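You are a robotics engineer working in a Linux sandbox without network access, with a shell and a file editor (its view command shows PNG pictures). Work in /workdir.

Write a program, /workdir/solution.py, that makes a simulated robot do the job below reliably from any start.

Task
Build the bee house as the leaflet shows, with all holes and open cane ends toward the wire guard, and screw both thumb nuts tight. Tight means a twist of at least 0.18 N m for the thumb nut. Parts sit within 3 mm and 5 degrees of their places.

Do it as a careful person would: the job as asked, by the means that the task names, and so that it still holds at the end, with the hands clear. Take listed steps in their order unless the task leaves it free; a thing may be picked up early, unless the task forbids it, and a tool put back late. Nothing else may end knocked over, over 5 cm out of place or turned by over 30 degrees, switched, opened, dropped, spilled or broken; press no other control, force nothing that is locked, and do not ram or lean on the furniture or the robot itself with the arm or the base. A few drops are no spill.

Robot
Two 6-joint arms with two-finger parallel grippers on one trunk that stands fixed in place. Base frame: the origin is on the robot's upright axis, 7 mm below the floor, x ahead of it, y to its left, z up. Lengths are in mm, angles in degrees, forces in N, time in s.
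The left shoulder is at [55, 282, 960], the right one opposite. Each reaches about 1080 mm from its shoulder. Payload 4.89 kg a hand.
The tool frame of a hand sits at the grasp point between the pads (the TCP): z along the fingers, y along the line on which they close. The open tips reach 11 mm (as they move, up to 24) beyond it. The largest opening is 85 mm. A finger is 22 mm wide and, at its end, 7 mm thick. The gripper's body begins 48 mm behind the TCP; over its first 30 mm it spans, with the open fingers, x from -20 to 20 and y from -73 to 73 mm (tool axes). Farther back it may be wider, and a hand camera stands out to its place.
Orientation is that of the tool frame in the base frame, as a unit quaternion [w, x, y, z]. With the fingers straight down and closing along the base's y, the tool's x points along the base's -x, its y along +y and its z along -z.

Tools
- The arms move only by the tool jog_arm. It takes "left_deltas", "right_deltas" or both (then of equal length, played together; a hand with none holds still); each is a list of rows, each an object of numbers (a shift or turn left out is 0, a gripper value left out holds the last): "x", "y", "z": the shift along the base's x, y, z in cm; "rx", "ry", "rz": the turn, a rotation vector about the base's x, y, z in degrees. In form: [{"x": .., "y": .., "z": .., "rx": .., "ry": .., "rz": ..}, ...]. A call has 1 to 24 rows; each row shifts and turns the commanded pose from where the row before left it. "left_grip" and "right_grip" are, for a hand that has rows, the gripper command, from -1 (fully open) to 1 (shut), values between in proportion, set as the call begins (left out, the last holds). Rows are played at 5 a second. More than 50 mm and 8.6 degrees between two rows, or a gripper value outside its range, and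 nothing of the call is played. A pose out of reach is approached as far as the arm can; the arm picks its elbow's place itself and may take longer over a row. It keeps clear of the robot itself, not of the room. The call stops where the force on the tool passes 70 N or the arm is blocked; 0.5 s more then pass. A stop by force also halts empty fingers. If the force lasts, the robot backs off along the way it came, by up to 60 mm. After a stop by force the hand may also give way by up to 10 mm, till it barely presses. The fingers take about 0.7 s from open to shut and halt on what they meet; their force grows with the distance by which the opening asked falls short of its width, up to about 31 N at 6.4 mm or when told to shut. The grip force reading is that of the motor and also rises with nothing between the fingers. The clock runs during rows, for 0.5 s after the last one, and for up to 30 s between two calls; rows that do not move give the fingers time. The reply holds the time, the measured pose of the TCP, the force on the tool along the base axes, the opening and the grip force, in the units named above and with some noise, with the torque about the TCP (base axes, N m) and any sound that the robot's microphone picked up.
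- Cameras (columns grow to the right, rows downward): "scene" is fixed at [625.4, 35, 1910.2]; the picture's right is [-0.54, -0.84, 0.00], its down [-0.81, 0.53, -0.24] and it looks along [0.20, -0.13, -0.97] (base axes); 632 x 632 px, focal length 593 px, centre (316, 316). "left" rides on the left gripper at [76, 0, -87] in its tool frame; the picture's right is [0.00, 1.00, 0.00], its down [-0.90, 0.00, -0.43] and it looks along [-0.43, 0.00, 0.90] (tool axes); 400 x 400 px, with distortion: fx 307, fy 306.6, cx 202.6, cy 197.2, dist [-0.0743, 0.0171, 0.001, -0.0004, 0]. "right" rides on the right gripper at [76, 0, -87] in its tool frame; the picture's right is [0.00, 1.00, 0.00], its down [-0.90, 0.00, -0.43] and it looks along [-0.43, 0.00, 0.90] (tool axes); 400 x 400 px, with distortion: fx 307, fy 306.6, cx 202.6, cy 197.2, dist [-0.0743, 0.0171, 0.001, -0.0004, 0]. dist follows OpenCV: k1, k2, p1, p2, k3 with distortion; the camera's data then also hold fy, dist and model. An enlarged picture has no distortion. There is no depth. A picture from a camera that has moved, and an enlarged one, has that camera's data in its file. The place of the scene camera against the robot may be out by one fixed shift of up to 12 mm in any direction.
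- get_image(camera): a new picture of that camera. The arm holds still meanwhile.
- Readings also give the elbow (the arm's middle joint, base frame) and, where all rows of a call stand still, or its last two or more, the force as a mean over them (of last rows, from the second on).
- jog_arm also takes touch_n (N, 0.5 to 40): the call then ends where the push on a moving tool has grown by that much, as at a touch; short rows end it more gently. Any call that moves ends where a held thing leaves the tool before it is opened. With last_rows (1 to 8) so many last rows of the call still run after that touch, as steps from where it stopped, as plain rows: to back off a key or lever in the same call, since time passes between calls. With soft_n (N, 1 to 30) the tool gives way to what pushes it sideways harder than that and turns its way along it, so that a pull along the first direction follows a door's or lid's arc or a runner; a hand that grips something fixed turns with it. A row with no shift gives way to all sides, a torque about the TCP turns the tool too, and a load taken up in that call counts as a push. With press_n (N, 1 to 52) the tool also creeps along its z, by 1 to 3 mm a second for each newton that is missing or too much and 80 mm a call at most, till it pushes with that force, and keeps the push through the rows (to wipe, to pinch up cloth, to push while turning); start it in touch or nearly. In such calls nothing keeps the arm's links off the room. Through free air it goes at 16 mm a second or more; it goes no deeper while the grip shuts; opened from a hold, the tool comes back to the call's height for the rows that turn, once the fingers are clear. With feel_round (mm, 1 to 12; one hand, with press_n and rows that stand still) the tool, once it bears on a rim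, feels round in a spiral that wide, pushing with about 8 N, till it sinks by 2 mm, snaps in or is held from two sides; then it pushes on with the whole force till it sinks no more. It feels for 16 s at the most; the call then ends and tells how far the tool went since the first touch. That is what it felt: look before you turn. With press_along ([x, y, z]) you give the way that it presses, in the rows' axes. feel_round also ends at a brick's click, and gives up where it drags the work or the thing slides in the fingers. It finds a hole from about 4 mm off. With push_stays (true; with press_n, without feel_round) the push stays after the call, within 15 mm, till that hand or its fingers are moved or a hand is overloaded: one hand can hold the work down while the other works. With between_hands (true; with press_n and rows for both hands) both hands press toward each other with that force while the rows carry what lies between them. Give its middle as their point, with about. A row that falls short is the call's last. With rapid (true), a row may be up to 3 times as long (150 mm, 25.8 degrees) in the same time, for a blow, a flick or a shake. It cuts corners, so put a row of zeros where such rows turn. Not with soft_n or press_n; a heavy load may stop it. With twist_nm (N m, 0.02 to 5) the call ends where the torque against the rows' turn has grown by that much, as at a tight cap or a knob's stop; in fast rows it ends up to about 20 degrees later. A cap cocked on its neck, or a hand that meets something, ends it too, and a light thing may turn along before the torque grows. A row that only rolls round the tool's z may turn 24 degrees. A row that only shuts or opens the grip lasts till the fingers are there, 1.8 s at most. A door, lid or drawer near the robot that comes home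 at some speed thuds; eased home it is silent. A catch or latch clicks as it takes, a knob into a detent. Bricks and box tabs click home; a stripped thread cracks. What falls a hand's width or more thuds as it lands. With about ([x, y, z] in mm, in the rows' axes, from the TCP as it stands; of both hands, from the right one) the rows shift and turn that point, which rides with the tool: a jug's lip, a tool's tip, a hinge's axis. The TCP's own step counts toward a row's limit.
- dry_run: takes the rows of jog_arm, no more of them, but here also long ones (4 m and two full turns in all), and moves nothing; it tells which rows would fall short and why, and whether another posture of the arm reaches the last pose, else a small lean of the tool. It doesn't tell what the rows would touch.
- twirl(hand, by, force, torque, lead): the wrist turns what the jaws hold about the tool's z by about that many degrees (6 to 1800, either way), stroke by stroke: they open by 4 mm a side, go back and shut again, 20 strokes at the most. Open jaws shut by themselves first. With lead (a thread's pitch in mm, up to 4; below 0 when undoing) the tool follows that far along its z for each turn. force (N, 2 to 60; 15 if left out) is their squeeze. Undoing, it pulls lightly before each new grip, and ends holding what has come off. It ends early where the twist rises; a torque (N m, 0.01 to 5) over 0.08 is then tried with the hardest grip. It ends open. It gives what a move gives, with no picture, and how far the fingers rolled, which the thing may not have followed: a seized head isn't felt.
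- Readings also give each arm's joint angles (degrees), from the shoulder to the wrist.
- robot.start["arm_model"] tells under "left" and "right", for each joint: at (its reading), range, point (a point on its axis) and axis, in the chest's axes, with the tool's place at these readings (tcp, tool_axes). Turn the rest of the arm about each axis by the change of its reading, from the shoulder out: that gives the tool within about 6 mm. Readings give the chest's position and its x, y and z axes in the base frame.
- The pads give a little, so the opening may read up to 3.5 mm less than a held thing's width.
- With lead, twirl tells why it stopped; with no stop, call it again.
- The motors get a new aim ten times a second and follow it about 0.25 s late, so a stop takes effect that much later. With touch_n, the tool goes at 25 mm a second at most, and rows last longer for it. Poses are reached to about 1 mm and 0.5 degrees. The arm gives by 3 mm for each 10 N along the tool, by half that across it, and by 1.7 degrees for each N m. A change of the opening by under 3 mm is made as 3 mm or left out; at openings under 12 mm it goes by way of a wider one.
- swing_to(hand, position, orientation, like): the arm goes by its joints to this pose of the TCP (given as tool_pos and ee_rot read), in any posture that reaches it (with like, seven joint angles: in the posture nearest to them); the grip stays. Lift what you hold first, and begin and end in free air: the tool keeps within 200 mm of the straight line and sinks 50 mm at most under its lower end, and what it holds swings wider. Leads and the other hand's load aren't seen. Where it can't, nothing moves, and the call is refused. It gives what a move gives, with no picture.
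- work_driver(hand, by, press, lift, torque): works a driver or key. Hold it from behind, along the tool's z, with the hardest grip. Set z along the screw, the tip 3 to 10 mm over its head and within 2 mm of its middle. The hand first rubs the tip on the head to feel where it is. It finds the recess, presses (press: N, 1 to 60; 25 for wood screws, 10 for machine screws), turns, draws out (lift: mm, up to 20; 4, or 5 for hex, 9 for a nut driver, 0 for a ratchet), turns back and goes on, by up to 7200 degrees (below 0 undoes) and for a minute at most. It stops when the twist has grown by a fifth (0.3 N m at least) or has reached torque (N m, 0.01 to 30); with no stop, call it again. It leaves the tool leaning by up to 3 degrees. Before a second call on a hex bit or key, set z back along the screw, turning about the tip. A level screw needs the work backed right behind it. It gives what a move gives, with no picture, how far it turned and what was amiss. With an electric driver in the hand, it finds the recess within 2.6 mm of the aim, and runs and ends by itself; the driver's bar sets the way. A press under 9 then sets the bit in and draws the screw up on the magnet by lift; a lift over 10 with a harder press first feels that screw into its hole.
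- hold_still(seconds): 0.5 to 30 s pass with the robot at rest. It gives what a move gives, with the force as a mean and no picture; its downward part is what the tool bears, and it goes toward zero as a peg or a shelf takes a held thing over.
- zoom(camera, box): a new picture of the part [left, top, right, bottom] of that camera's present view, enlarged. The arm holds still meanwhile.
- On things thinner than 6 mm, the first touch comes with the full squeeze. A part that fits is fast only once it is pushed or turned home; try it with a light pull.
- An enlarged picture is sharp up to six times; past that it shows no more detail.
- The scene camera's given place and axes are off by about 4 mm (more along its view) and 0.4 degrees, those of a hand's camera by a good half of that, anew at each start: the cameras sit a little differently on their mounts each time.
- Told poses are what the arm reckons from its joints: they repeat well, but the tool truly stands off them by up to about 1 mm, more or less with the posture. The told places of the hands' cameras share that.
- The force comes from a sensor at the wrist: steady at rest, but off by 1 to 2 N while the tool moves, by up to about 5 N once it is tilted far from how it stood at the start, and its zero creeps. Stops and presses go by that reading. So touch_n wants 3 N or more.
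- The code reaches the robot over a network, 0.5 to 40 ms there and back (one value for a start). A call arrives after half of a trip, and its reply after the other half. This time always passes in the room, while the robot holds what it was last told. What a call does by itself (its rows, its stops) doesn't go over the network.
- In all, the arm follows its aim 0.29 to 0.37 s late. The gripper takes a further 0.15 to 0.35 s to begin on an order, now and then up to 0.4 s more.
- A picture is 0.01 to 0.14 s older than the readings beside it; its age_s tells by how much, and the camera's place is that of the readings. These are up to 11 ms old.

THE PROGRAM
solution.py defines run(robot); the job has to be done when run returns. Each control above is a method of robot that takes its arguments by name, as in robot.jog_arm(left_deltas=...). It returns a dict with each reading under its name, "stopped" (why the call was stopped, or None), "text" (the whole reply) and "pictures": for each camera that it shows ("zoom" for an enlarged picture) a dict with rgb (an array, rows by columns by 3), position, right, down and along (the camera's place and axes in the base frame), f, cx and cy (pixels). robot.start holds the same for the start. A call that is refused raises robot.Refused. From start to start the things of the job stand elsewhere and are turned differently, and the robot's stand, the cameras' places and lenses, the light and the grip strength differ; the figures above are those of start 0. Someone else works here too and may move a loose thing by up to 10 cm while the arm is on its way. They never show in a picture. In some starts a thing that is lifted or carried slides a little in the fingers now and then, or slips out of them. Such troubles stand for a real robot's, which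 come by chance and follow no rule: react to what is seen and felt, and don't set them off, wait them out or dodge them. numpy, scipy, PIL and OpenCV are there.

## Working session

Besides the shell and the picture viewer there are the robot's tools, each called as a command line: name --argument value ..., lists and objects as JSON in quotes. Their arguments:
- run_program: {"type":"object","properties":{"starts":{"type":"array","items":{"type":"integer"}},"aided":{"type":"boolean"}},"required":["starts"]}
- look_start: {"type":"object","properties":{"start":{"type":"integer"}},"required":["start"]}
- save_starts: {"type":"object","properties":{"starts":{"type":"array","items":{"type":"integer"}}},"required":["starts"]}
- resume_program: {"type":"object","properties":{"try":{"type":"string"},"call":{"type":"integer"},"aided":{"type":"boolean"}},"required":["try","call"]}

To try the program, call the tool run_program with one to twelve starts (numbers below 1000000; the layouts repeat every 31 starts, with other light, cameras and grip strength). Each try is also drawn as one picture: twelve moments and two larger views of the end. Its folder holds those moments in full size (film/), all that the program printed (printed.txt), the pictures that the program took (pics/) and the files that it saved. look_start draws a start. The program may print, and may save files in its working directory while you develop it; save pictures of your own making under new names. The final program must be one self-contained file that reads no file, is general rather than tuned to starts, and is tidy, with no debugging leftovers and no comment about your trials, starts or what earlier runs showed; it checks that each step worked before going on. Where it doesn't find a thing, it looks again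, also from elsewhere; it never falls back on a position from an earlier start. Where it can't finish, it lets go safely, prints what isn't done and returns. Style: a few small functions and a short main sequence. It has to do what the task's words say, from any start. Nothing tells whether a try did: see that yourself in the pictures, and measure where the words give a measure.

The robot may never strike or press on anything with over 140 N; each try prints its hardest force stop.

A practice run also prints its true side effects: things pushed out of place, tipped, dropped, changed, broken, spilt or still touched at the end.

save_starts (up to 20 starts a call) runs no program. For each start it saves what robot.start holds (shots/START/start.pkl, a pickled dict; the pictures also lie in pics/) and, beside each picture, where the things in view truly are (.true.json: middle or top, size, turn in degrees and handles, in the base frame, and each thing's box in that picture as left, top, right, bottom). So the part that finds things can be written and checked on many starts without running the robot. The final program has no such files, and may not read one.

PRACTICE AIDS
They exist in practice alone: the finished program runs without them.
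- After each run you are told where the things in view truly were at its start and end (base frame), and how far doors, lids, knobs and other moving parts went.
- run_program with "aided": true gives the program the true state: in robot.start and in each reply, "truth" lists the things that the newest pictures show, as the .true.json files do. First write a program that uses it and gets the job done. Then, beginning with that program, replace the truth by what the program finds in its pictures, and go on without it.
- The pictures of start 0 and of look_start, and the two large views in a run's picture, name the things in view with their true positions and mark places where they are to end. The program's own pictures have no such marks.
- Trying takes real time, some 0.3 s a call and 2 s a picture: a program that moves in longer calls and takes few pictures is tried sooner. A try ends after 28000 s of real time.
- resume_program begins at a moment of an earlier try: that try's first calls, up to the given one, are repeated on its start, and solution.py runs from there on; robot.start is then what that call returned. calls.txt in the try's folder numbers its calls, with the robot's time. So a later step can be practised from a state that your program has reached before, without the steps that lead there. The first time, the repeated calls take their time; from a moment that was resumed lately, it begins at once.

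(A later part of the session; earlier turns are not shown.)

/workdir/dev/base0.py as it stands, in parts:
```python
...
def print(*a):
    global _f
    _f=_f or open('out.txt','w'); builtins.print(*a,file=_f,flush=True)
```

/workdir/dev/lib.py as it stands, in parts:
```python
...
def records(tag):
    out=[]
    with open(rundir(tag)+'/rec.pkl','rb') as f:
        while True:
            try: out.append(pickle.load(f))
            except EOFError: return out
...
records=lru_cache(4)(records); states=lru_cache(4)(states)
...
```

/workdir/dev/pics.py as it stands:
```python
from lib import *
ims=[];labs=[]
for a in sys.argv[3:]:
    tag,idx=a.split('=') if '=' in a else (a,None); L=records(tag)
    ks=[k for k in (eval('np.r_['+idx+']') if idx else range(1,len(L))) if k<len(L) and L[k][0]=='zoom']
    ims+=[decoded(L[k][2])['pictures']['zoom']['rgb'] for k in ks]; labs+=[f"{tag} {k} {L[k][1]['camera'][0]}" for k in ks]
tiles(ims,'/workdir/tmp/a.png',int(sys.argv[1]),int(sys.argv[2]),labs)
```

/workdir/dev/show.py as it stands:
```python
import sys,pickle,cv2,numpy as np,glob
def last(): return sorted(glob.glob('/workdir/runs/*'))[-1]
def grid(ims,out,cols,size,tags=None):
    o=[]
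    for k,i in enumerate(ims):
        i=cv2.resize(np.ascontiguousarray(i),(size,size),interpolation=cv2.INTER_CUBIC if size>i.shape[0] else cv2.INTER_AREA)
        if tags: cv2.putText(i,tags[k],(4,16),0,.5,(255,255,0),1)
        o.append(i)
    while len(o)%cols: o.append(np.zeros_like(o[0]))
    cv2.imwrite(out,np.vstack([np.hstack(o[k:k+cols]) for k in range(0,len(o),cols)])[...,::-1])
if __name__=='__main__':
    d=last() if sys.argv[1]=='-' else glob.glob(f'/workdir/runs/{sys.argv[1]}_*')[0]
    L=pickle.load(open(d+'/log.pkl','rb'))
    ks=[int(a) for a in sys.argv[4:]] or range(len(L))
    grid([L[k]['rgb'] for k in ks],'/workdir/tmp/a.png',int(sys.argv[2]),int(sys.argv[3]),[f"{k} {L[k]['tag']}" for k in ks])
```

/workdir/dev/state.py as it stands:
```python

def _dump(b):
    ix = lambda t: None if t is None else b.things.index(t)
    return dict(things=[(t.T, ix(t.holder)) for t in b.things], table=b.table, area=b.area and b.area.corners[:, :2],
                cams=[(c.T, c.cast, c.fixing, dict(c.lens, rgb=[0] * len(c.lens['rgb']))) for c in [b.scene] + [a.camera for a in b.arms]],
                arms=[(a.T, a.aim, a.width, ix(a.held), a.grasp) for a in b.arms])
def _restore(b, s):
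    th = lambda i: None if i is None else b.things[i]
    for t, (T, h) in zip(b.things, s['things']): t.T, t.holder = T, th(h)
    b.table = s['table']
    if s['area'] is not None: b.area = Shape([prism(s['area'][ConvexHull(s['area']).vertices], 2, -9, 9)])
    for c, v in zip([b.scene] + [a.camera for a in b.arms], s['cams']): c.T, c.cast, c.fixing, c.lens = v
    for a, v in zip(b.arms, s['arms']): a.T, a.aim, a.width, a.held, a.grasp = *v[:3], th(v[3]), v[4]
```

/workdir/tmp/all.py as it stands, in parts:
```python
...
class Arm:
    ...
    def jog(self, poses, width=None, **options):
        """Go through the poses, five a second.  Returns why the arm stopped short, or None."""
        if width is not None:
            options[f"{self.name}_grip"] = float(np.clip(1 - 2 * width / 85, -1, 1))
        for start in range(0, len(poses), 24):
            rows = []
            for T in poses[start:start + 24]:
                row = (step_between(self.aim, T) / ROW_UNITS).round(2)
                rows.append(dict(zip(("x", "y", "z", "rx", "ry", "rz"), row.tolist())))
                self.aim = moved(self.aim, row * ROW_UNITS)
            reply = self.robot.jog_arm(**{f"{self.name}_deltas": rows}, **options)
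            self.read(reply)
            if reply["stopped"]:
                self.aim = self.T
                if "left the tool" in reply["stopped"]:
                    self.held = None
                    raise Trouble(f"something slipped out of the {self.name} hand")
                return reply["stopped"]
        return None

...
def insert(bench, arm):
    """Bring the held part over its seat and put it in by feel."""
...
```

```bash
cd /workdir && for s in 62 66 73 77 65 71; do echo "== $s"; grep -E "turning|TROUBLE|stroke" runs/019_start$s/out.txt | awk '{ if ($3=="stroke") printf "%s/%s ", $4,$5; else print "\n" $0}' | cut -c1-900 | head -12; echo; done
```

```text
== 62

[79 223s] TROUBLE green tray the green tray is not where it was [866.96 122.11 769.4 ]

[497 1135s] turning right 0.5190345738611302 [-0.   -2.68 29.17  9.42 -9.42 89.64]
-36/0.02 -36/0.04 -36/0.03 -36/0.04 -36/0.01 -36/0.04 -36/0.02 -36/0.05 -36/0.02 -36/0.03 -36/0.01 -36/0.02 -36/0.02 -36/0.03 -36/0.03 -36/0.01 -36/0.04 -36/0.04 -36/0.02 -36/0.03 -36/0.0 -36/0.05 -36/0.04 -36/0.03 -36/0.03 -36/-0.01 -36/0.03 -36/0.03 -36/0.04 -36/0.02 -11/-0.28 32/-0.25 10/-0.31 36/-0.29 35/-0.38 34/-0.35 33/-0.33 33/-0.35 32/-0.32 33/-0.3 32/-0.29 32/-0.28 32/-0.29 32/-0.33 32/-0.3 33/-0.35 32/-0.3 32/-0.32 32/-0.31 33/-0.34 33/-0.34 31/-0.24 32/-0.29 32/-0.36 32/-0.28 32/-0.28 32/-0.29 32/-0.31 33/-0.33 32/-0.32 32/-0.35 31/-0.27 32/-0.29 32/-0.31 32/-0.33 32/-0.28 32/-0.33 32/-0.32 33/-0.37 32/-0.34 
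[782 1642s] TROUBLE thumb nut the thumb nut does not get tight [867.31 -86.92 917.96]

[794 1674s] turning right 0.5195290887653417 [-0.   -2.68 29.17  9.42 -9.42 89.64]
32/-0.3 32/-0.27 32/-0.28 32/-0.34 32/-0.29 32/-0.32 31/-0.25 32/-0.28 32/-0.3 32/-0.26 32/-0.27 32/-0.27 32/-0.32 32/-0.37 32/-0.31 32/-0.3 32/-0.28 32/-0.32 32/-0.29 32/-0.29 31/-0.28 32/-0.28 31/-0.27 32/-0.34 32/-0.34 32/-0.28 32/-0.3 32/-0.31 32/-0.35 31/-0.29 32/-0.29 32/-0.3 31/-0.26 32/-0.31 32/-0.29 32/-0.31 32/-0.31 32/-0.3 32/-0.32 32/-0.27 32/-0.3 32/-0.32 32/-0.28 33/-0.34 32/-0.3 32/-0.35 31/-0.28 32/-0.27 32/-0.28 32/-0.3 32/-0.31 32/-0.33 32/-0.3 32/-0.3 32/-0.33 32/-0.31 32/-0.31 32/-0.29 32/-0.3 32/-0.3 31/-0.3 32/-0.3 32/-0.28 32/-0.3 32/-0.32 32/-0.33 32/-0.35 32/-0.33 32/-0.33 31/-0.26 
[1078 2035s] TROUBLE thumb nut the thumb nut does not get tight [867.68 -87.01 918.86]

[1090 2068s] turning right 0.5214527214754184 [-0.   -2.68 29.17  9.42 -9.42 89.64]

== 66

[471 1079s] turning left 0.7042850816045843 [ -1.34  -2.32  29.17   6.28 -10.88  59.77]
-36/-0.0 -36/-0.0 -36/0.01 -36/0.03 -36/0.03 -36/0.04 -36/0.03 -36/0.06 -36/0.06 -36/0.04 -36/0.02 -36/0.02 -36/0.02 -36/0.04 -36/0.02 -36/0.03 -36/0.01 -36/0.02 -36/0.02 -36/0.04 -36/0.04 -36/0.01 -36/0.02 -36/0.06 -36/0.02 -36/0.02 -36/0.02 -36/0.03 -36/0.02 -36/0.16 1/-0.26 24/-0.36 25/-0.36 23/-0.33 23/-0.33 23/-0.34 23/-0.35 23/-0.36 24/-0.37 24/-0.36 24/-0.37 24/-0.35 24/-0.34 24/-0.38 24/-0.38 24/-0.32 24/-0.34 24/-0.33 24/-0.31 24/-0.38 23/-0.33 23/-0.35 23/-0.32 23/-0.34 23/-0.41 23/-0.35 23/-0.35 23/-0.33 23/-0.36 22/-0.34 23/-0.37 23/-0.37 21/-0.35 22/-0.37 34/-0.35 26/-0.36 25/-0.38 26/-0.35 26/-0.37 25/-0.37 
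[758 1616s] TROUBLE thumb nut the thumb nut does not get tight [888.44  48.67 907.75]

[773 1660s] turning left 0.7077126956102415 [ -1.34  -2.32  29.17   6.28 -10.88  59.77]
25/-0.36 25/-0.34 25/-0.36 25/-0.34 24/-0.32 24/-0.32 24/-0.33 25/-0.36 25/-0.38 25/-0.35 24/-0.36 23/-0.33 23/-0.38 22/-0.33 23/-0.33 23/-0.36 24/-0.29 24/-0.37 24/-0.36 22/-0.29 21/-0.29 22/-0.39 34/-0.37 25/-0.36 25/-0.35 25/-0.33 25/-0.36 26/-0.37 25/-0.37 26/-0.39 26/-0.37 23/-0.29 24/-0.33 24/-0.37 24/-0.32 24/-0.35 24/-0.36 24/-0.34 24/-0.33 24/-0.36 25/-0.38 25/-0.35 25/-0.38 24/-0.35 23/-0.31 23/-0.37 23/-0.36 21/-0.32 34/-0.35 26/-0.38 26/-0.38 26/-0.36 26/-0.37 25/-0.37 25/-0.36 25/-0.37 25/-0.37 25/-0.37 25/-0.35 25/-0.36 25/-0.36 25/-0.37 25/-0.36 25/-0.36 25/-0.36 25/-0.37 25/-0.36 25/-0.33 25/-0.37 25/-0.39 
[1057 2058s] TROUBLE thumb nut the thumb nut does not get tight [888.88  49.36 907.75]

[1072 2104s] turning left 0.6990055894353306 [ -1.34  -2.32  29.17   6.28 -10.88  59.77]
25/-0.28 25/-0.39 25/-0.35 25/-0.37 24/-0.33 24/-0.36 23/-0.32 24/-0.36 23/-0.33 22/-0.29 23/-0.35 23/-0.33 22/-0.28 23/-0.34 22/-0.32 22/-0.34 22/-0.29 21/-0.37 34/-0.36 27/-0.35 25/-0.37 25/-0.35 24/-0.35 23/-0.35 23/-0.35 23/-0.28 23/-0.33 23/-0.37 23/-0.35 22/-0.31 23/-0.35 34/-0.32 26/-0.35 25/-0.37 25/-0.37 25/-0.35 25/-0.36 24/-0.34 24/-0.36 24/-0.33 24/-0.32 25/-0.34 25/-0.35 24/-0.34 24/-0.32 24/-0.37 24/-0.4 25/-0.35 24/-0.33 24/-0.38 24/-0.35 22/-0.32 22/-0.35 22/-0.34 23/-0.38 22/-0.32 23/-0.37 22/-0.34 22/-0.36 34/-0.33 27/-0.35 25/-0.35 25/-0.37 25/-0.32 24/-0.33 25/-0.34 25/-0.37 25/-0.29 25/-0.34 24/-0.32 
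[1356 2507s] TROUBLE thumb nut the thumb nut does not get tight [888.02  50.66 907.78]

== 73

[235 540s] TROUBLE blue tray the floor is not where it was [ 863.96 -112.9   965.05]

[493 1107s] turning right 0.5859960842095826 [  0.69  -2.59  29.17  10.99  -8.43 104.57]
-36/0.01 -36/0.02 -36/0.01 -36/0.04 -36/-0.01 -36/0.01 -36/-0.0 -36/0.02 -36/0.02 -36/0.02 -36/0.01 -36/0.02 -36/0.03 -36/0.01 -36/0.02 -36/0.02 -36/0.03 -36/0.03 -36/0.01 -36/0.01 -36/-0.0 -36/0.01 -36/0.02 -36/0.01 -36/0.03 -36/0.02 -36/0.01 -36/0.02 -36/0.01 -36/0.15 3/-0.24 27/-0.25 24/-0.23 21/-0.16 21/-0.16 21/-0.19 22/-0.21 21/-0.17 21/-0.18 21/-0.24 20/-0.18 19/-0.09 21/-0.21 19/-0.19 19/-0.12 18/-0.09 19/-0.17 18/-0.13 18/-0.09 19/-0.18 18/-0.1 17/-0.13 18/-0.17 17/-0.22 17/-0.14 17/-0.12 16/-0.11 17/-0.14 16/-0.12 16/-0.12 15/-0.1 15/-0.1 14/-0.1 14/-0.08 14/-0.15 13/-0.06 12/-0.04 13/-0.07 13/-0.12 12/-0.09 
[777 1626s] TROUBLE thumb nut the thumb nut does not get tight [856.72 -23.22 918.17]

[789 1656s] turning right 0.6054066687006956 [  0.69  -2.59  29.17  10.99  -8.43 104.57]
13/-0.09 13/-0.11 12/-0.12 12/-0.13 12/-0.1 10/-0.04 11/-0.06 9/-0.04 10/-0.09 10/-0.03 10/-0.12 34/-0.13 9/-0.06 8/-0.04 36/-0.09 8/-0.07 8/-0.07 35/-0.04 35/-0.08 6/-0.04 4/-0.11 34/-0.08 35/-0.05 35/-0.06 35/-0.07 34/-0.07 35/-0.07 33/-0.11 35/-0.06 5/-0.06 34/-0.03 34/-0.04 35/-0.06 35/-0.06 35/-0.06 34/-0.05 35/-0.01 35/-0.07 35/-0.09 34/-0.04 34/-0.04 35/-0.02 2/-0.07 -28/-0.05 33/-0.05 35/-0.1 34/-0.08 34/-0.09 34/-0.11 35/-0.15 34/-0.07 35/-0.15 32/-0.05 34/-0.15 34/-0.08 34/-0.14 34/-0.11 34/-0.12 34/-0.14 33/-0.13 34/-0.18 34/-0.15 33/-0.13 34/-0.16 33/-0.12 34/-0.18 33/-0.1 33/-0.09 33/-0.12 33/-0.12 
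[1073 2026s] TROUBLE thumb nut the thumb nut does not get tight [862.41 -21.87 918.17]

[1085 2058s] turning right 0.6580301626757774 [  0.69  -2.59  29.17  10.99  -8.43 104.57]

== 77

[149 386s] TROUBLE yellow tray there is no clear way for the right arm [951.47 272.19 760.93]

[151 391s] TROUBLE yellow tray there is no clear way for the right arm [951.47 272.19 760.93]

[406 938s] TROUBLE back panel something slipped out of the left hand [ 831.08  532.95 1004.8 ]

[425 988s] TROUBLE back panel something slipped out of the left hand [825.27 533.72 846.89]

[440 1028s] TROUBLE back panel the back panel is not where it was [822.3  540.11 789.83]

[455 1069s] TROUBLE back panel the back panel is not where it was [823.42 539.9  791.42]

== 65

[296 665s] TROUBLE thin cane the thin cane does not sit right [853.9  132.48 847.33]

[461 1031s] turning left 1.651975996613563 [  5.07  -1.36  29.82  34.36  -4.52 161.66]
-36/0.13 -36/0.09 -36/0.05 -36/0.04 -36/0.01 -36/0.04 -36/0.05 -36/0.04 -36/0.03 -36/0.05 -36/0.03 -36/0.04 -36/0.02 -36/0.02 -36/0.01 -36/0.02 -36/0.03 -36/0.02 -36/0.05 -36/0.04 -36/0.0 -36/0.02 -36/0.04 -36/0.04 -36/0.03 -36/0.03 -36/0.04 -36/0.07 -36/0.11 -36/0.14 7/-0.01 34/-0.04 6/-0.09 34/-0.05 -35/0.26 -35/0.22 33/-0.12 -35/0.26 30/-0.02 29/0.01 29/-0.01 30/-0.01 30/0.01 -35/0.25 27/-0.04 27/0.02 26/-0.02 27/-0.0 26/-0.0 27/-0.0 27/-0.0 -35/-0.06 -35/0.33 
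[681 1484s] turning left 0.17425737763509322 [  0.    -0.    27.41   0.     0.   165.  ]
-36/0.03 -36/0.04 -36/0.03 -36/0.04 -36/0.01 -36/0.02 -36/-0.01 -36/0.02 -36/0.03 -36/0.03 -36/0.03 -36/0.03 -36/0.02 -36/0.03 -36/0.02 -36/0.03 -36/0.02 -36/0.03 -36/0.02 -36/0.04 -36/0.03 -36/0.02 -36/0.03 -36/0.05 -36/0.02 -36/0.02 -36/0.03 -36/0.03 -36/0.03 -36/0.12 -8/-0.21 20/-0.18 19/-0.21 17/-0.15 16/-0.13 16/-0.16 15/-0.14 14/-0.08 14/0.01 14/-0.12 13/-0.12 14/-0.15 13/-0.1 12/-0.03 12/-0.12 12/-0.14 11/-0.13 11/-0.12 10/-0.13 10/-0.15 10/-0.11 10/-0.12 -35/0.05 -35/0.13 -35/0.02 -35/0.2 35/-0.03 35/-0.03 35/-0.02 35/-0.03 34/-0.03 35/-0.03 34/-0.03 35/-0.08 34/-0.03 35/-0.02 35/-0.11 34/-0.02 35/-0.0 35/-0.08 
[965 2022s] TROUBLE thumb nut the thumb nut does not get tight [793.36 127.06 906.62]

[977 2054s] turning left 0.17827584152675047 [  0.    -0.    27.41   0.     0.   165.  ]
35/-0.03 35/-0.04 35/-0.01 35/-0.02 -36/0.23 34/-0.01 35/-0.12 34/-0.08 34/-0.14 34/-0.14 34/-0.13 34/-0.13 34/-0.14 34/-0.12 34/-0.13 33/-0.17 34/-0.11 33/-0.12 34/-0.15 34/-0.16 34/-0.14 34/-0.14 33/-0.13 34/-0.14 33/-0.13 33/-0.12 33/-0.14 33/-0.13 33/-0.14 33/-0.12 33/-0.13 32/-0.08 33/-0.14 33/-0.12 32/-0.09 33/-0.16 33/-0.16 33/-0.17 33/-0.18 33/-0.15 32/-0.14 32/-0.17 32/-0.15 32/-0.16 33/-0.16 32/-0.15 32/-0.16 32/-0.14 32/-0.14 31/-0.13 32/-0.14 31/-0.13 32/-0.15 32/-0.16 32/-0.15 32/-0.14 31/-0.15 31/-0.15 31/-0.16 32/-0.19 31/-0.16 31/-0.15 31/-0.14 31/-0.15 31/-0.15 31/-0.15 31/-0.16 31/-0.15 30/-0.13 31/-0.15 
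[1261 2401s] TROUBLE thumb nut the thumb nut does not get tight [793.5  127.14 906.62]

== 71

[465 1065s] turning left 0.5516596266066895 [ -1.34  -2.32  29.17   6.28 -10.88  59.77]
-37/0.01 -36/0.04 -36/0.01 -36/0.04 -36/0.03 -36/0.03 -36/0.02 -36/0.03 -36/0.03 -36/0.01 -36/0.04 -36/0.03 -36/0.02 -36/0.03 -36/0.03 -37/0.02 -36/0.03 -36/0.03 -36/0.04 -36/0.03 -36/0.04 -36/0.03 -37/0.03 -36/0.04 -36/0.03 -36/0.04 -36/-0.0 -36/0.03 -36/0.03 -36/0.1 3/-0.2 -35/0.27 -35/0.29 
[607 1402s] turning right 1.2489245338586406 [ -0.    -5.25  29.82  18.82 -18.82  88.56]
-36/0.05 -36/0.02 -36/0.03 -36/0.04 -36/0.03 -36/0.04 -36/0.03 -36/0.02 -36/0.03 -36/0.03 -36/0.04 -36/0.04 -36/0.02 -36/0.03 -36/0.03 -36/0.06 -36/0.05 -36/0.03 -36/0.02 -36/0.03 -36/0.02 -36/0.01 -36/0.02 -36/0.03 -36/0.03 -36/0.06 -36/0.04 -36/0.03 -36/0.05 -36/0.13 5/-0.08 -35/0.23 -35/0.21 -35/0.24 -35/0.21 -35/0.25 -35/0.25 -35/-0.02 -35/0.29 
[773 1792s] turning left 0.5516596266066895 [ -1.34  -2.32  29.17   6.28 -10.88  59.77]
-4/-0.01 -6/-0.02 -35/0.26 -35/0.26 -35/0.29 
```

```bash
cd /workdir && cat runs/019_start71/printed.txt | tail -20; ls runs; grep -l twirl runs/*/calls.txt | head
```

```text
The bee house is built and both thumb nuts are tight.
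real 3497 s, cpu 107 s, calls 803
002_start1
004_start0
005_start0
006_start0
007_start0
008_start0
009_start0
010_start0
010_start2
011_start31
011_start32
011_start33
011_start34
011_start35
011_start36
011_start37
011_start38
011_start39
011_start40
011_start41
011_start42
012_start0
012_start6
013_start0
013_start6
014_start0
014_start11
014_start7
015_start62
015_start63
015_start64
015_start65
015_start67
015_start68
015_start69
015_start73
015_start74
015_start75
015_start76
015_start78
019_start62
019_start64
019_start65
019_start66
019_start70
019_start71
019_start72
019_start73
019_start74
019_start75
019_start77
019_start79
runs/013_start6/calls.txt
```

```bash
cd /workdir/dev && cat > ../tmp/t1.py <<'E'
from lib import *
for tag,rng in (('019:62',range(620,640)),('019:71',range(590,608))):
    L=records(tag)
    for i in rng:
        n,k,r=L[i]
        arm='left' if 'left_deltas' in k else 'right'
        if n!='jog_arm': continue
        print(i,len(k[arm+'_deltas']),{a:b for a,b in k.items() if 'deltas' not in a},r['stopped'],r[arm+'_ft_force'],r[arm+'_ft_torque'],r[arm+'_grip_width'],r[arm+'_joint angles'][-1])
    print(L[rng[10]][2]['text'][:1500])
E
PYTHONPATH=. python ../tmp/t1.py; grep -n twirl ../runs/013_start6/calls.txt; grep -n -i -A3 twirl ../runs/013_start6/out.txt | cut -c1-700 | head -40
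```

```text
110:110 309.4 s twirl
112:112 358.0 s twirl
114:114 370.9 s twirl
90:[110 309s] twirled [  0.83  -0.2  -11.22] [ 0.1 -0.4  0. ] [ 0.07  0.01 -0.01] 41.2
91-[111 309s]   seen 0.9206349206349206 [  0.18  -0.4  -10.82] [-0.01 -0.01  1.  ]
92-[112 358s] _ft_torque: [0.03, 0.0, 0.01]
93-left_grip_width: 85.1
--
111:[112 358s] twirled [ -0.16   0.36 -12.01] [0.1 0.1 0.1] [ 0.    0.02 -0.01] 41.6
112-[113 358s]   seen 0.9206349206349206 [ -0.54   0.26 -12.57] [-0.01 -0.01  1.  ]
113-[114 371s] _torque: [-0.03, 0.01, 0.02]
114-left_grip_width: 85.1
--
132:[114 371s] twirled [ -0.74   0.33 -11.91] [-0.2 -0.3  0.1] [ 0.05 -0.04  0.  ] 41.6
133-[115 371s]   seen 0.9206349206349206 [ -1.03   0.29 -12.66] [-0.01 -0.    1.  ]Traceback (most recent call last):
  File "/workdir/dev/../tmp/t1.py", line 1, in <module>
    from lib import *
  File "/workdir/dev/lib.py", line 2, in <module>
    exec(compile(''.join(open(f).read() for f in sorted(glob.glob('/workdir/src/*.py'))),'/workdir/tmp/all.py','exec'))
    ~~~~^^^^^^^^^^^^^^^^^^^^^^^^^^^^^^^^^^^^^^^^^^^^^^^^^^^^^^^^^^^^^^^^^^^^^^^^^^^^^^^^^^^^^^^^^^^^^^^^^^^^^^^^^^^^^^^
  File "/workdir/tmp/all.py", line 15, in <module>
    import cv2
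ModuleNotFoundError: No module named 'cv2'
```

```bash
cd /workdir/dev && echo $PYTHONPATH; sed -i '1s/.*/import sys; sys.path.insert(0,"\/workdir\/dev"); from lib import */' ../tmp/t1.py; python ../tmp/t1.py; sed -n 70,133p ../runs/013_start6/out.txt | cut -c1-400 | grep -v -E "^(left|right|chest)"
```

```text
620 1 {'right_grip': 1.0} None [0.1, -1.1, -0.2] [0.14, -0.04, 0.04] 27.6 -47.0
621 13 {'twist_nm': 0.32} None [-0.6, -0.6, 0.8] [0.24, -0.04, 0.03] 27.6 27.9
622 1 {'right_grip': 0.11294117647058821} None [-0.2, -0.5, -0.1] [0.06, -0.05, 0.01] 37.6 27.9
623 14 {} None [-1.3, -0.9, -0.8] [0.15, -0.21, 0.0] 37.6 -47.0
624 1 {'right_grip': 1.0} None [-0.7, -1.1, -0.6] [0.18, -0.14, 0.0] 27.2 -47.0
625 13 {'twist_nm': 0.32} stopped in row 9 (right hand): the torque grew by the amount asked; the commanded pose is now the measured one [-0.5, -0.8, 0.0] [0.08, -0.13, -0.26] 26.8 1.2
626 1 {'right_grip': 0.11294117647058821} None [-0.7, -1.1, -0.3] [0.18, -0.1, 0.02] 38.0 0.4
627 9 {} None [-0.7, -0.6, -0.8] [0.09, -0.09, 0.0] 38.0 -48.3
628 1 {'right_grip': 1.0} None [0.7, -1.3, 0.4] [0.18, 0.08, 0.06] 27.9 -48.3
629 13 {'twist_nm': 0.32} stopped in row 3 (right hand): the torque grew by the amount asked; the commanded pose is now the measured one [1.4, -0.4, -0.4] [0.07, -0.26, -0.23] 27.9 -43.6
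630 1 {'right_grip': 0.11294117647058821} None [-0.2, -0.6, -0.4] [0.09, -0.03, 0.02] 37.6 -44.5
631 2 {} None [-0.3, -0.8, -0.7] [0.15, -0.05, 0.03] 37.6 -48.2
632 1 {'right_grip': 1.0} None [0.1, -0.6, -0.4] [0.32, 0.24, 0.03] 27.9 -48.2
633 13 {'twist_nm': 0.32} stopped in row 6 (right hand): the torque grew by the amount asked; the commanded pose is now the measured one [-0.2, -0.8, -0.7] [0.13, -0.06, -0.28] 27.2 -19.7
634 1 {'right_grip': 0.11294117647058821} None [-0.1, -0.7, -0.5] [0.11, -0.04, 0.03] 38.4 -20.4
635 6 {} None [-0.2, -0.1, -0.3] [0.03, -0.02, 0.03] 38.4 -48.2
636 1 {'right_grip': 1.0} None [-0.3, -0.1, -0.6] [-0.07, -0.24, 0.03] 27.2 -48.3
637 13 {'twist_nm': 0.32} stopped in row 2 (right hand): the torque grew by the amount asked; the commanded pose is now the measured one [-0.1, -1.2, -0.5] [0.2, -0.01, -0.28] 27.2 -46.9
638 1 {'right_grip': 0.11294117647058821} None [-0.5, -0.9, -0.7] [0.14, -0.1, 0.01] 38.4 -48.2
639 2 {} None [-0.2, -1.0, -0.2] [0.15, -0.04, 0.03] 38.4 -48.2
time: 1450.6
left_tool_pos: [370.5, 449.7, 870.1]
left_ee_rot: [0.002, 0.0, 1.0, -0.002]
left_ft_force: [-0.7, 1.5, -0.2]
left_mean force: [-0.68, 1.28, -0.4]
left_ft_torque: [-0.22, -0.11, 0.01]
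left_grip_width: 0.0
left_grasp_force: 34.3
left_joint angles: [-31.2, -15.7, 0.0, 146.7, 131.1, 89.7, -31.2]
left_elbow: [-35.1, 353.8, 1369.0]
right_tool_pos: [865.1, -89.3, 940.1]
right_ee_rot: [0.091, -0.468, 0.877, 0.048]
right_ft_force: [-0.2, -0.6, -0.4]
right_mean force: [-0.22, -0.6, -0.38]
right_ft_torque: [0.09, -0.03, 0.02]
right_grip_width: 37.6
right_grasp_force: 0.0
right_joint angles: [11.1, 51.5, 0.0, 47.7, 107.7, 81.7, -44.5]
right_elbow: [385.0, -348.9, 1224.8]
right joints allow a turn about the tool's z of: [220.0, -130.0]
chest position: [0.0, -0.1, 960.1]
chest axes: [[1.0, 0.0, 0.0], [0.0, 1.0, 0.0], [0.0, 0.0, 1.0]]
590 1 {'left_grip': 0.11294117647058821} None [0.3, 0.0, 1.3] [0.04, 0.11, -0.01] 37.9 -43.0
591 14 {} None [0.1, 0.0, 1.0] [-0.01, 0.09, 0.0] 37.9 31.7
592 1 {'left_grip': 1.0} None [-0.1, -0.1, 1.1] [0.0, 0.05, 0.01] 28.1 31.7
593 13 {'twist_nm': 0.32} None [0.2, 0.3, 1.0] [-0.09, 0.07, 0.11] 28.1 -42.9
594 1 {'left_grip': 0.11294117647058821} None [-0.2, -0.2, 0.9] [0.05, 0.03, 0.01] 37.9 -42.9
595 14 {} None [0.2, 0.1, 1.1] [-0.02, 0.1, 0.01] 37.9 32.1
596 1 {'left_grip': 1.0} None [1.4, -0.1, 1.0] [0.13, 0.14, -0.01] 27.1 32.1
597 13 {'twist_nm': 0.32} stopped in row 7 (left hand): the torque grew by the amount asked; the commanded pose is now the measured one [0.7, 0.0, 1.1] [0.06, 0.13, -0.19] 27.1 -1.7
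598 1 {'left_grip': 0.11294117647058821} None [0.2, 0.0, 1.3] [0.02, 0.1, 0.01] 37.6 -1.1
599 7 {} None [-0.2, 0.0, 0.8] [0.01, 0.06, 0.01] 37.6 33.2
600 1 {'left_grip': 1.0} None [0.3, 2.3, 0.6] [0.12, 0.13, 0.0] 27.1 33.2
601 13 {'twist_nm': 0.32} None [1.0, 0.3, 1.3] [0.01, 0.07, 0.26] 27.6 -41.7
602 1 {'left_grip': 0.11294117647058821} None [0.0, 0.7, 0.9] [-0.07, 0.06, -0.01] 37.6 -42.2
603 13 {} None [-0.1, 0.3, 0.5] [-0.04, 0.04, 0.0] 37.6 33.2
604 1 {'left_grip': 1.0} None [-1.1, 2.8, 1.9] [0.01, 0.11, 0.01] 27.6 33.2
605 13 {'twist_nm': 0.32} None [-0.1, 0.1, 1.3] [0.06, 0.1, 0.29] 27.6 -41.3
606 1 {'left_grip': 0.11294117647058821} None [0.3, 0.0, 1.2] [0.05, 0.09, 0.0] 37.6 -41.9
607 12 {} None [0.0, 0.1, 0.6] [0.01, 0.05, -0.01] 37.6 -41.9
time: 1382.7
left_tool_pos: [880.9, 84.9, 931.8]
left_ee_rot: [0.102, -0.159, 0.982, 0.016]
left_ft_force: [0.3, 2.3, 0.6]
left_mean force: [-0.67, 1.46, 0.95]
left_ft_torque: [0.12, 0.13, 0.0]
left_grip_width: 27.1
left_grasp_force: 22.9
left_joint angles: [15.3, 55.8, 0.0, 41.2, 106.8, 96.6, 33.2]
left_elbow: [396.9, 319.9, 1199.0]
right_tool_pos: [369.5, -450.5, 870.0]
right_ee_rot: [-0.002, -0.002, 1.0, -0.003]
right_ft_force: [0.1, 0.1, 0.6]
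right_mean force: [0.0, 0.24, 0.78]
right_ft_torque: [-0.03, 0.01, 0.01]
right_grip_width: 32.4
right_grasp_force: 0.1
right_joint angles: [-30.8, -15.6, 0.0, 146.6, 131.0, 90.4, -31.1]
right_elbow: [-33.9, -355.2, 1368.9]
left joints allow a turn about the tool's z of: [200.0, -140.0]
chest position: [0.1, 0.1, 960.0]
chest axes: [[1.0, 0.0, 0.0], [0.0, 1.0, -0.0001], [0.0, 0.0001, 1.0]]
[110 309s] -0.1, 0.2]
fingers rolled: 1080.0
strokes: 7
[110 309s] twirled [  0.83  -0.2  -11.22] [ 0.1 -0.4  0. ] [ 0.07  0.01 -0.01] 41.2
[111 309s]   seen 0.9206349206349206 [  0.18  -0.4  -10.82] [-0.01 -0.01  1.  ]
[112 358s] _ft_torque: [0.03, 0.0, 0.01]
fingers rolled: 512.0
strokes: 5
stopped: the twist at the wrist rose to the torque asked for
[112 358s] twirled [ -0.16   0.36 -12.01] [0.1 0.1 0.1] [ 0.    0.02 -0.01] 41.6
[113 358s]   seen 0.9206349206349206 [ -0.54   0.26 -12.57] [-0.01 -0.01  1.  ]
[114 371s] _torque: [-0.03, 0.01, 0.02]
fingers rolled: 0.0
strokes: 2
stopped: the twist at the wrist rose to the torque asked for
[114 371s] twirled [ -0.74   0.33 -11.91] [-0.2 -0.3  0.1] [ 0.05 -0.04  0.  ] 41.6
[115 371s]   seen 0.9206349206349206 [ -1.03   0.29 -12.66] [-0.01 -0.    1.  ]
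```

```bash
cd /workdir/dev && cat > ../tmp/t1.py <<'E'
import sys; sys.path.insert(0,"/workdir/dev"); from lib import *
for tag,a in (('019:62',490),('019:73',490),('019:65',455),('019:71',460),('019:66',470)):
    L=records(tag); print(tag); lastrow=None
    for i in range(a,min(len(L),1400)):
        n,k,r=L[i]
        if r.get('truth'):
            row=[(x['name'][-9:],x['centre'],x['yaw']) for x in r['truth'] if any(w in x['name'] for w in ('nut','roof'))]
            if row!=lastrow and row: print(i,row)
            lastrow=row
        if 'sound' in r.get('text','') or 'heard' in r.get('text',''): print(i,[l for l in r['text'].split('\n') if 'sound' in l or 'heard' in l])
print([x for x in L[a:] if x[2].get('truth')][0][2]['truth'][-1])
E
python ../tmp/t1.py | cut -c1-220
```

```text
019:62
019:73
019:65
019:71
019:66
{'name': 'back panel', 'centre': [955.0, -36.0, 802.0], 'size': [190.0, 9.0, 110.0], 'yaw': -83.0, 'tilt': 0, 'foot_top_z': [747.0, 857.0]}
```

```bash
cd /workdir/dev && sed -i "s/('nut','roof')/('nut','roof','floor')/" ../tmp/t1.py; python ../tmp/t1.py | cut -c1-220; ls ../runs/019_start73 ../runs/019_start73/pics | head -30; cat ../runs/019_start73/printed.txt
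```

```text
019:62
490 [('use floor', [902.0, -172.0, 836.0], 113.0)]
493 [('use floor', [902.0, -173.0, 836.0], 113.0)]
704 [('use floor', [903.0, -173.0, 836.0], 113.0)]
712 [('use floor', [902.0, -173.0, 836.0], 113.0)]
736 [('use floor', [903.0, -173.0, 836.0], 113.0)]
976 [('use floor', [903.0, -172.0, 836.0], 113.0)]
1004 [('use floor', [903.0, -173.0, 836.0], 113.0)]
1024 [('use floor', [903.0, -172.0, 836.0], 113.0)]
1248 [('use floor', [904.0, -172.0, 836.0], 113.0)]
1252 [('use floor', [903.0, -172.0, 836.0], 113.0)]
1272 [('use floor', [904.0, -172.0, 836.0], 113.0)]
019:73
490 [('use floor', [865.0, -113.0, 834.0], -84.0)]
715 [('use floor', [865.0, -113.0, 834.0], -85.0)]
735 [('use floor', [866.0, -113.0, 834.0], -85.0)]
863 [('use floor', [867.0, -113.0, 834.0], -85.0)]
991 [('use floor', [867.0, -113.0, 834.0], -86.0)]
1003 [('use floor', [868.0, -113.0, 834.0], -86.0)]
1063 [('use floor', [869.0, -113.0, 834.0], -86.0)]
1223 [('use floor', [870.0, -113.0, 834.0], -86.0)]
1239 [('use floor', [870.0, -113.0, 834.0], -87.0)]
1355 [('use floor', [871.0, -113.0, 834.0], -87.0)]
019:65
455 [('use floor', [883.0, 129.0, 823.0], -178.0)]
457 [('use floor', [882.0, 129.0, 823.0], -178.0)]
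478 [('use floor', [883.0, 129.0, 823.0], -178.0)]
483 [('use floor', [883.0, 128.0, 823.0], -178.0)]
486 [('use floor', [883.0, 129.0, 823.0], -178.0)]
634 [('use floor', [883.0, 128.0, 823.0], -178.0)]
635 [('use floor', [884.0, 128.0, 823.0], -178.0)]
675 [('use floor', [884.0, 128.0, 823.0], -179.0)]
1091 [('use floor', [884.0, 127.0, 823.0], -179.0)]
1139 [('use floor', [884.0, 128.0, 823.0], -179.0)]
1368 [('use floor', [884.0, 127.0, 823.0], -179.0)]
019:71
460 [('use floor', [902.0, -2.0, 827.0], -78.0)]
461 [('use floor', [903.0, -2.0, 827.0], -78.0)]
600 [('use floor', [903.0, -3.0, 827.0], -78.0)]
726 [('use floor', [903.0, -4.0, 827.0], -78.0)]
742 [('use floor', [904.0, -4.0, 827.0], -78.0)]
019:66
470 [('use floor', [898.0, -42.0, 823.0], -83.0)]
600 [('use floor', [898.0, -43.0, 823.0], -83.0)]
632 [('use floor', [898.0, -42.0, 823.0], -83.0)]
633 [('use floor', [898.0, -43.0, 823.0], -83.0)]
636 [('use floor', [898.0, -42.0, 823.0], -83.0)]
947 [('use floor', [898.0, -41.0, 823.0], -83.0)]
1174 [('use floor', [898.0, -40.0, 823.0], -83.0)]
{'name': 'back panel', 'centre': [955.0, -36.0, 802.0], 'size': [190.0, 9.0, 110.0], 'yaw': -83.0, 'tilt': 0, 'foot_top_z': [747.0, 857.0]}
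../runs/019_start73:
calls.txt
film
film.png
out.txt
pics
printed.txt
rec.pkl
solution.py
states.pkl

../runs/019_start73/pics:
000_left.json
000_left.png
000_right.json
000_right.png
000_scene.json
000_scene.png
004_zoom.json
004_zoom.png
007_zoom.json
007_zoom.png
009_zoom.json
009_zoom.png
011_zoom.json
011_zoom.png
013_zoom.json
013_zoom.png
016_zoom.json
016_zoom.png
At the blue tray: the floor is not where it was.
At the thumb nut: the thumb nut does not get tight.
At the thumb nut: the thumb nut does not get tight.
At the thumb nut: the thumb nut does not get tight.
At the thumb nut: the thumb nut does not get tight.
At the thumb nut: the thumb nut does not get tight.
At the thumb nut: the thumb nut does not get tight.
At the thumb nut: the thumb nut does not get tight.
At the thumb nut: the thumb nut does not get tight.
Stopping, as every attempt at the thumb nut failed. Not done: tighten thumb nut, tighten thumb nut, tighten thumb nut
real 11030 s, cpu 162 s, calls 2856
```

```bash
cd /workdir && for d in runs/019_*; do echo "== $d $(tail -1 $d/printed.txt)"; grep TROUBLE $d/out.txt | grep -v "get tight" | cut -c1-130 | awk '{k=$4 $5 $6 $7 $8 $9 $10; if (k!=p) print; p=k}' | head -9; done
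```

```text
== runs/019_start62 real 11274 s, cpu 152 s, calls 2860
[79 223s] TROUBLE green tray the green tray is not where it was [866.96 122.11 769.4 ]
== runs/019_start64 real 1468 s, cpu 248 s, calls 445
[304 687s] TROUBLE wire guard something slipped out of the left hand [ 834.66   87.08 1000.77]
[318 732s] TROUBLE wire guard the wire guard is out of reach [836.09 368.2  721.21]
[356 871s] TROUBLE wire guard the wire guard can't be found [836.09 368.2  721.21]
[370 923s] TROUBLE wire guard the wire guard is out of reach [860.5  374.3  738.94]
[404 1056s] TROUBLE wire guard the wire guard can't be found [860.5  374.3  738.94]
[415 1089s] TROUBLE wire guard the wire guard is out of reach [839.39 369.44 725.4 ]
== runs/019_start65 real 12353 s, cpu 170 s, calls 3042
[296 665s] TROUBLE thin cane the thin cane does not sit right [853.9  132.48 847.33]
== runs/019_start66 real 11229 s, cpu 144 s, calls 2855
== runs/019_start70 real 1553 s, cpu 123 s, calls 536
[471 1026s] TROUBLE thumb nut something slipped out of the right hand [ 944.1  -151.59  954.26]
[485 1067s] TROUBLE thumb nut the right arm stopped short (None) [ 924.48 -205.62  748.63]
== runs/019_start71 real 3497 s, cpu 107 s, calls 803
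== runs/019_start72 real 1982 s, cpu 284 s, calls 645
[88 246s] TROUBLE drilled block something slipped out of the right hand [ 766.84 -444.31  960.89]
[454 1071s] TROUBLE back panel the back panel does not sit right [970.62   5.52 805.18]
[470 1119s] TROUBLE back panel the back panel is out of reach [856.09 -10.04 725.63]
[486 1182s] TROUBLE back panel the back panel is not where it was [ 749.23 -139.94  750.96]
[535 1350s] TROUBLE back panel the fingers missed the back panel [737.89 387.29 714.54]
[552 1409s] TROUBLE back panel the back panel is not where it was [ 764.08 -154.85  755.27]
== runs/019_start73 real 11030 s, cpu 162 s, calls 2856
[235 540s] TROUBLE blue tray the floor is not where it was [ 863.96 -112.9   965.05]
== runs/019_start74 real 1569 s, cpu 166 s, calls 534
[223 530s] TROUBLE blue tray the blue tray is not where it was [665.59 225.37 743.88]
[446 1033s] TROUBLE thumb nut something slipped out of the right hand [ 718.75 -498.78  944.74]
[459 1070s] TROUBLE thumb nut the thumb nut is out of reach [ 761.9  -602.35  734.07]
== runs/019_start75 real 2565 s, cpu 607 s, calls 737
[208 474s] TROUBLE thick cane something slipped out of the right hand [ 737.85 -195.57  891.92]
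[277 643s] TROUBLE thin cane something slipped out of the right hand [ 735.08 -229.28  898.98]
[421 980s] TROUBLE back panel something slipped out of the right hand [ 832.15   -8.47 1003.84]
[473 1187s] TROUBLE back panel the back panel can't be found [ 832.15   -8.47 1003.84]
[516 1370s] TROUBLE back panel the back panel is not where it was [ 715.46 -172.25  775.76]
[600 1697s] TROUBLE back panel the back panel can't be found [ 735.74 -210.44  731.12]
[641 1862s] TROUBLE back panel the back panel is not where it was [ 713.65 -174.9   786.35]
[733 2220s] TROUBLE back panel the back panel can't be found [ 731.27 -210.87  732.58]
== runs/019_start77 real 9104 s, cpu 293 s, calls 2173
[149 386s] TROUBLE yellow tray there is no clear way for the right arm [951.47 272.19 760.93]
[406 938s] TROUBLE back panel something slipped out of the left hand [ 831.08  532.95 1004.8 ]
[440 1028s] TROUBLE back panel the back panel is not where it was [822.3  540.11 789.83]
[498 1182s] TROUBLE back panel the back panel does not sit right in the fingers [915.73 -19.77 954.81]
[2121 3987s] TROUBLE thumb nut the thumb nut is out of reach [1011.82    8.25  918.72]
== runs/019_start79 real 1277 s, cpu 185 s, calls 408
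[131 325s] TROUBLE yellow tray the yellow tray is not where it was [957.77 371.16 757.47]
[320 719s] TROUBLE thin cane the thin cane does not sit right [893.33 158.61 855.42]
[332 752s] TROUBLE thin cane the thin cane is out of reach [893.56 158.23 853.68]
```

```bash
cd /workdir/dev && cat > ../tmp/t2.py <<'E'
import sys,os; sys.path.insert(0,"/workdir/dev"); from lib import *
for d in sorted(glob.glob('/workdir/runs/01[0-9]_*')):
    tag=os.path.basename(d).replace('_start',':')
    if not os.path.exists(d+'/rec.pkl'): continue
    L=records(tag); lifts=0; ev=[]
    for i,(n,k,r) in enumerate(L[:520]):
        if n!='jog_arm': continue
        arm='left' if 'left_deltas' in k else 'right'
        if k.get(arm+'_grip')==1 and r[arm+'_grip_width']>4: g=(i,r['time'],r[arm+'_grip_width'],np.array(r[arm+'_tool_pos'])); lifts+=1
        if r.get('stopped') and 'left the tool' in r['stopped']:
            p=np.array(r[arm+'_tool_pos']); ev.append(f"   call {i} (+{i-g[0]}) w {g[2]} t+{r['time']-g[1]:.1f} moved {norm((p-g[3])[:2]):.0f} up {(p-g[3])[2]:.0f} rows {len(k[arm+'_deltas'])} {r['stopped'][:18]}")
    print(tag,lifts,end=' | ' if not ev else '\n')
    if ev: print('\n'.join(ev))
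E
python ../tmp/t2.py
```

```text
010:0 0 | 010:2 0 | 011:31 0 | 011:32 0 | 011:33 0 | 011:34 0 | 011:35 0 | 011:36 0 | 011:37 0 | 011:38 0 | 011:39 0 | 011:40 0 | 011:41 0 | 011:42 0 | 012:0 0 | 012:6 0 | 013:0 7 | 013:6 7 | 014:0 2 | 014:11 0 | 014:7 11
   call 308 (+2) w 22.0 t+4.5 moved 1 up 187 rows 24 stopped in row 6 (
015:62 22
   call 84 (+2) w 22.0 t+4.8 moved 0 up 212 rows 24 stopped in row 8 (
   call 125 (+2) w 52.0 t+5.0 moved 3 up 172 rows 24 stopped in row 9 (
   call 411 (+2) w 12.7 t+4.7 moved 0 up 197 rows 24 stopped in row 7 (
015:63 4 | 015:64 4 | 015:65 19
   call 229 (+1) w 21.8 t+1.9 moved 0 up 43 rows 10 stopped in row 8 (
   call 366 (+1) w 9.0 t+1.9 moved 0 up 43 rows 10 stopped in row 8 (
015:67 4 | 015:68 3 | 015:69 22 | 015:73 21 | 015:74 21
   call 136 (+2) w 22.0 t+4.5 moved 1 up 202 rows 24 stopped in row 7 (
   call 406 (+1) w 8.6 t+1.4 moved 0 up 25 rows 10 stopped in row 5 (
015:75 0 | 015:76 3 | 015:78 0 | 019:62 26 | 019:64 15
   call 304 (+2) w 8.7 t+6.8 moved 232 up 208 rows 24 stopped in row 16 
019:65 33 | 019:66 32 | 019:70 20
   call 471 (+2) w 27.5 t+7.8 moved 465 up 205 rows 24 stopped in row 22 
019:71 32 | 019:72 21
   call 88 (+2) w 52.0 t+5.2 moved 0 up 209 rows 24 stopped in row 8 (
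   call 107 (+2) w 52.0 t+5.0 moved 0 up 189 rows 24 stopped in row 7 (
019:73 28 | 019:74 19
   call 446 (+2) w 27.7 t+5.2 moved 1 up 206 rows 24 stopped in row 9 (
019:75 21
   call 208 (+2) w 17.6 t+4.7 moved 0 up 142 rows 24 stopped in row 5 (
   call 277 (+2) w 12.8 t+4.9 moved 1 up 152 rows 18 stopped in row 8 (
   call 421 (+2) w 8.8 t+6.7 moved 147 up 214 rows 24 stopped in row 15 
019:77 21
   call 406 (+2) w 8.8 t+4.8 moved 0 up 197 rows 24 stopped in row 7 (
   call 425 (+1) w 8.8 t+1.8 moved 0 up 32 rows 12 stopped in row 8 (
019:79 14 | 
```

```bash
cd /workdir/dev && python pics.py 4 450 019:64=305:318 019:75=422:436 019:70=472:485 019:74=447:459
```

```text
(no output)
```

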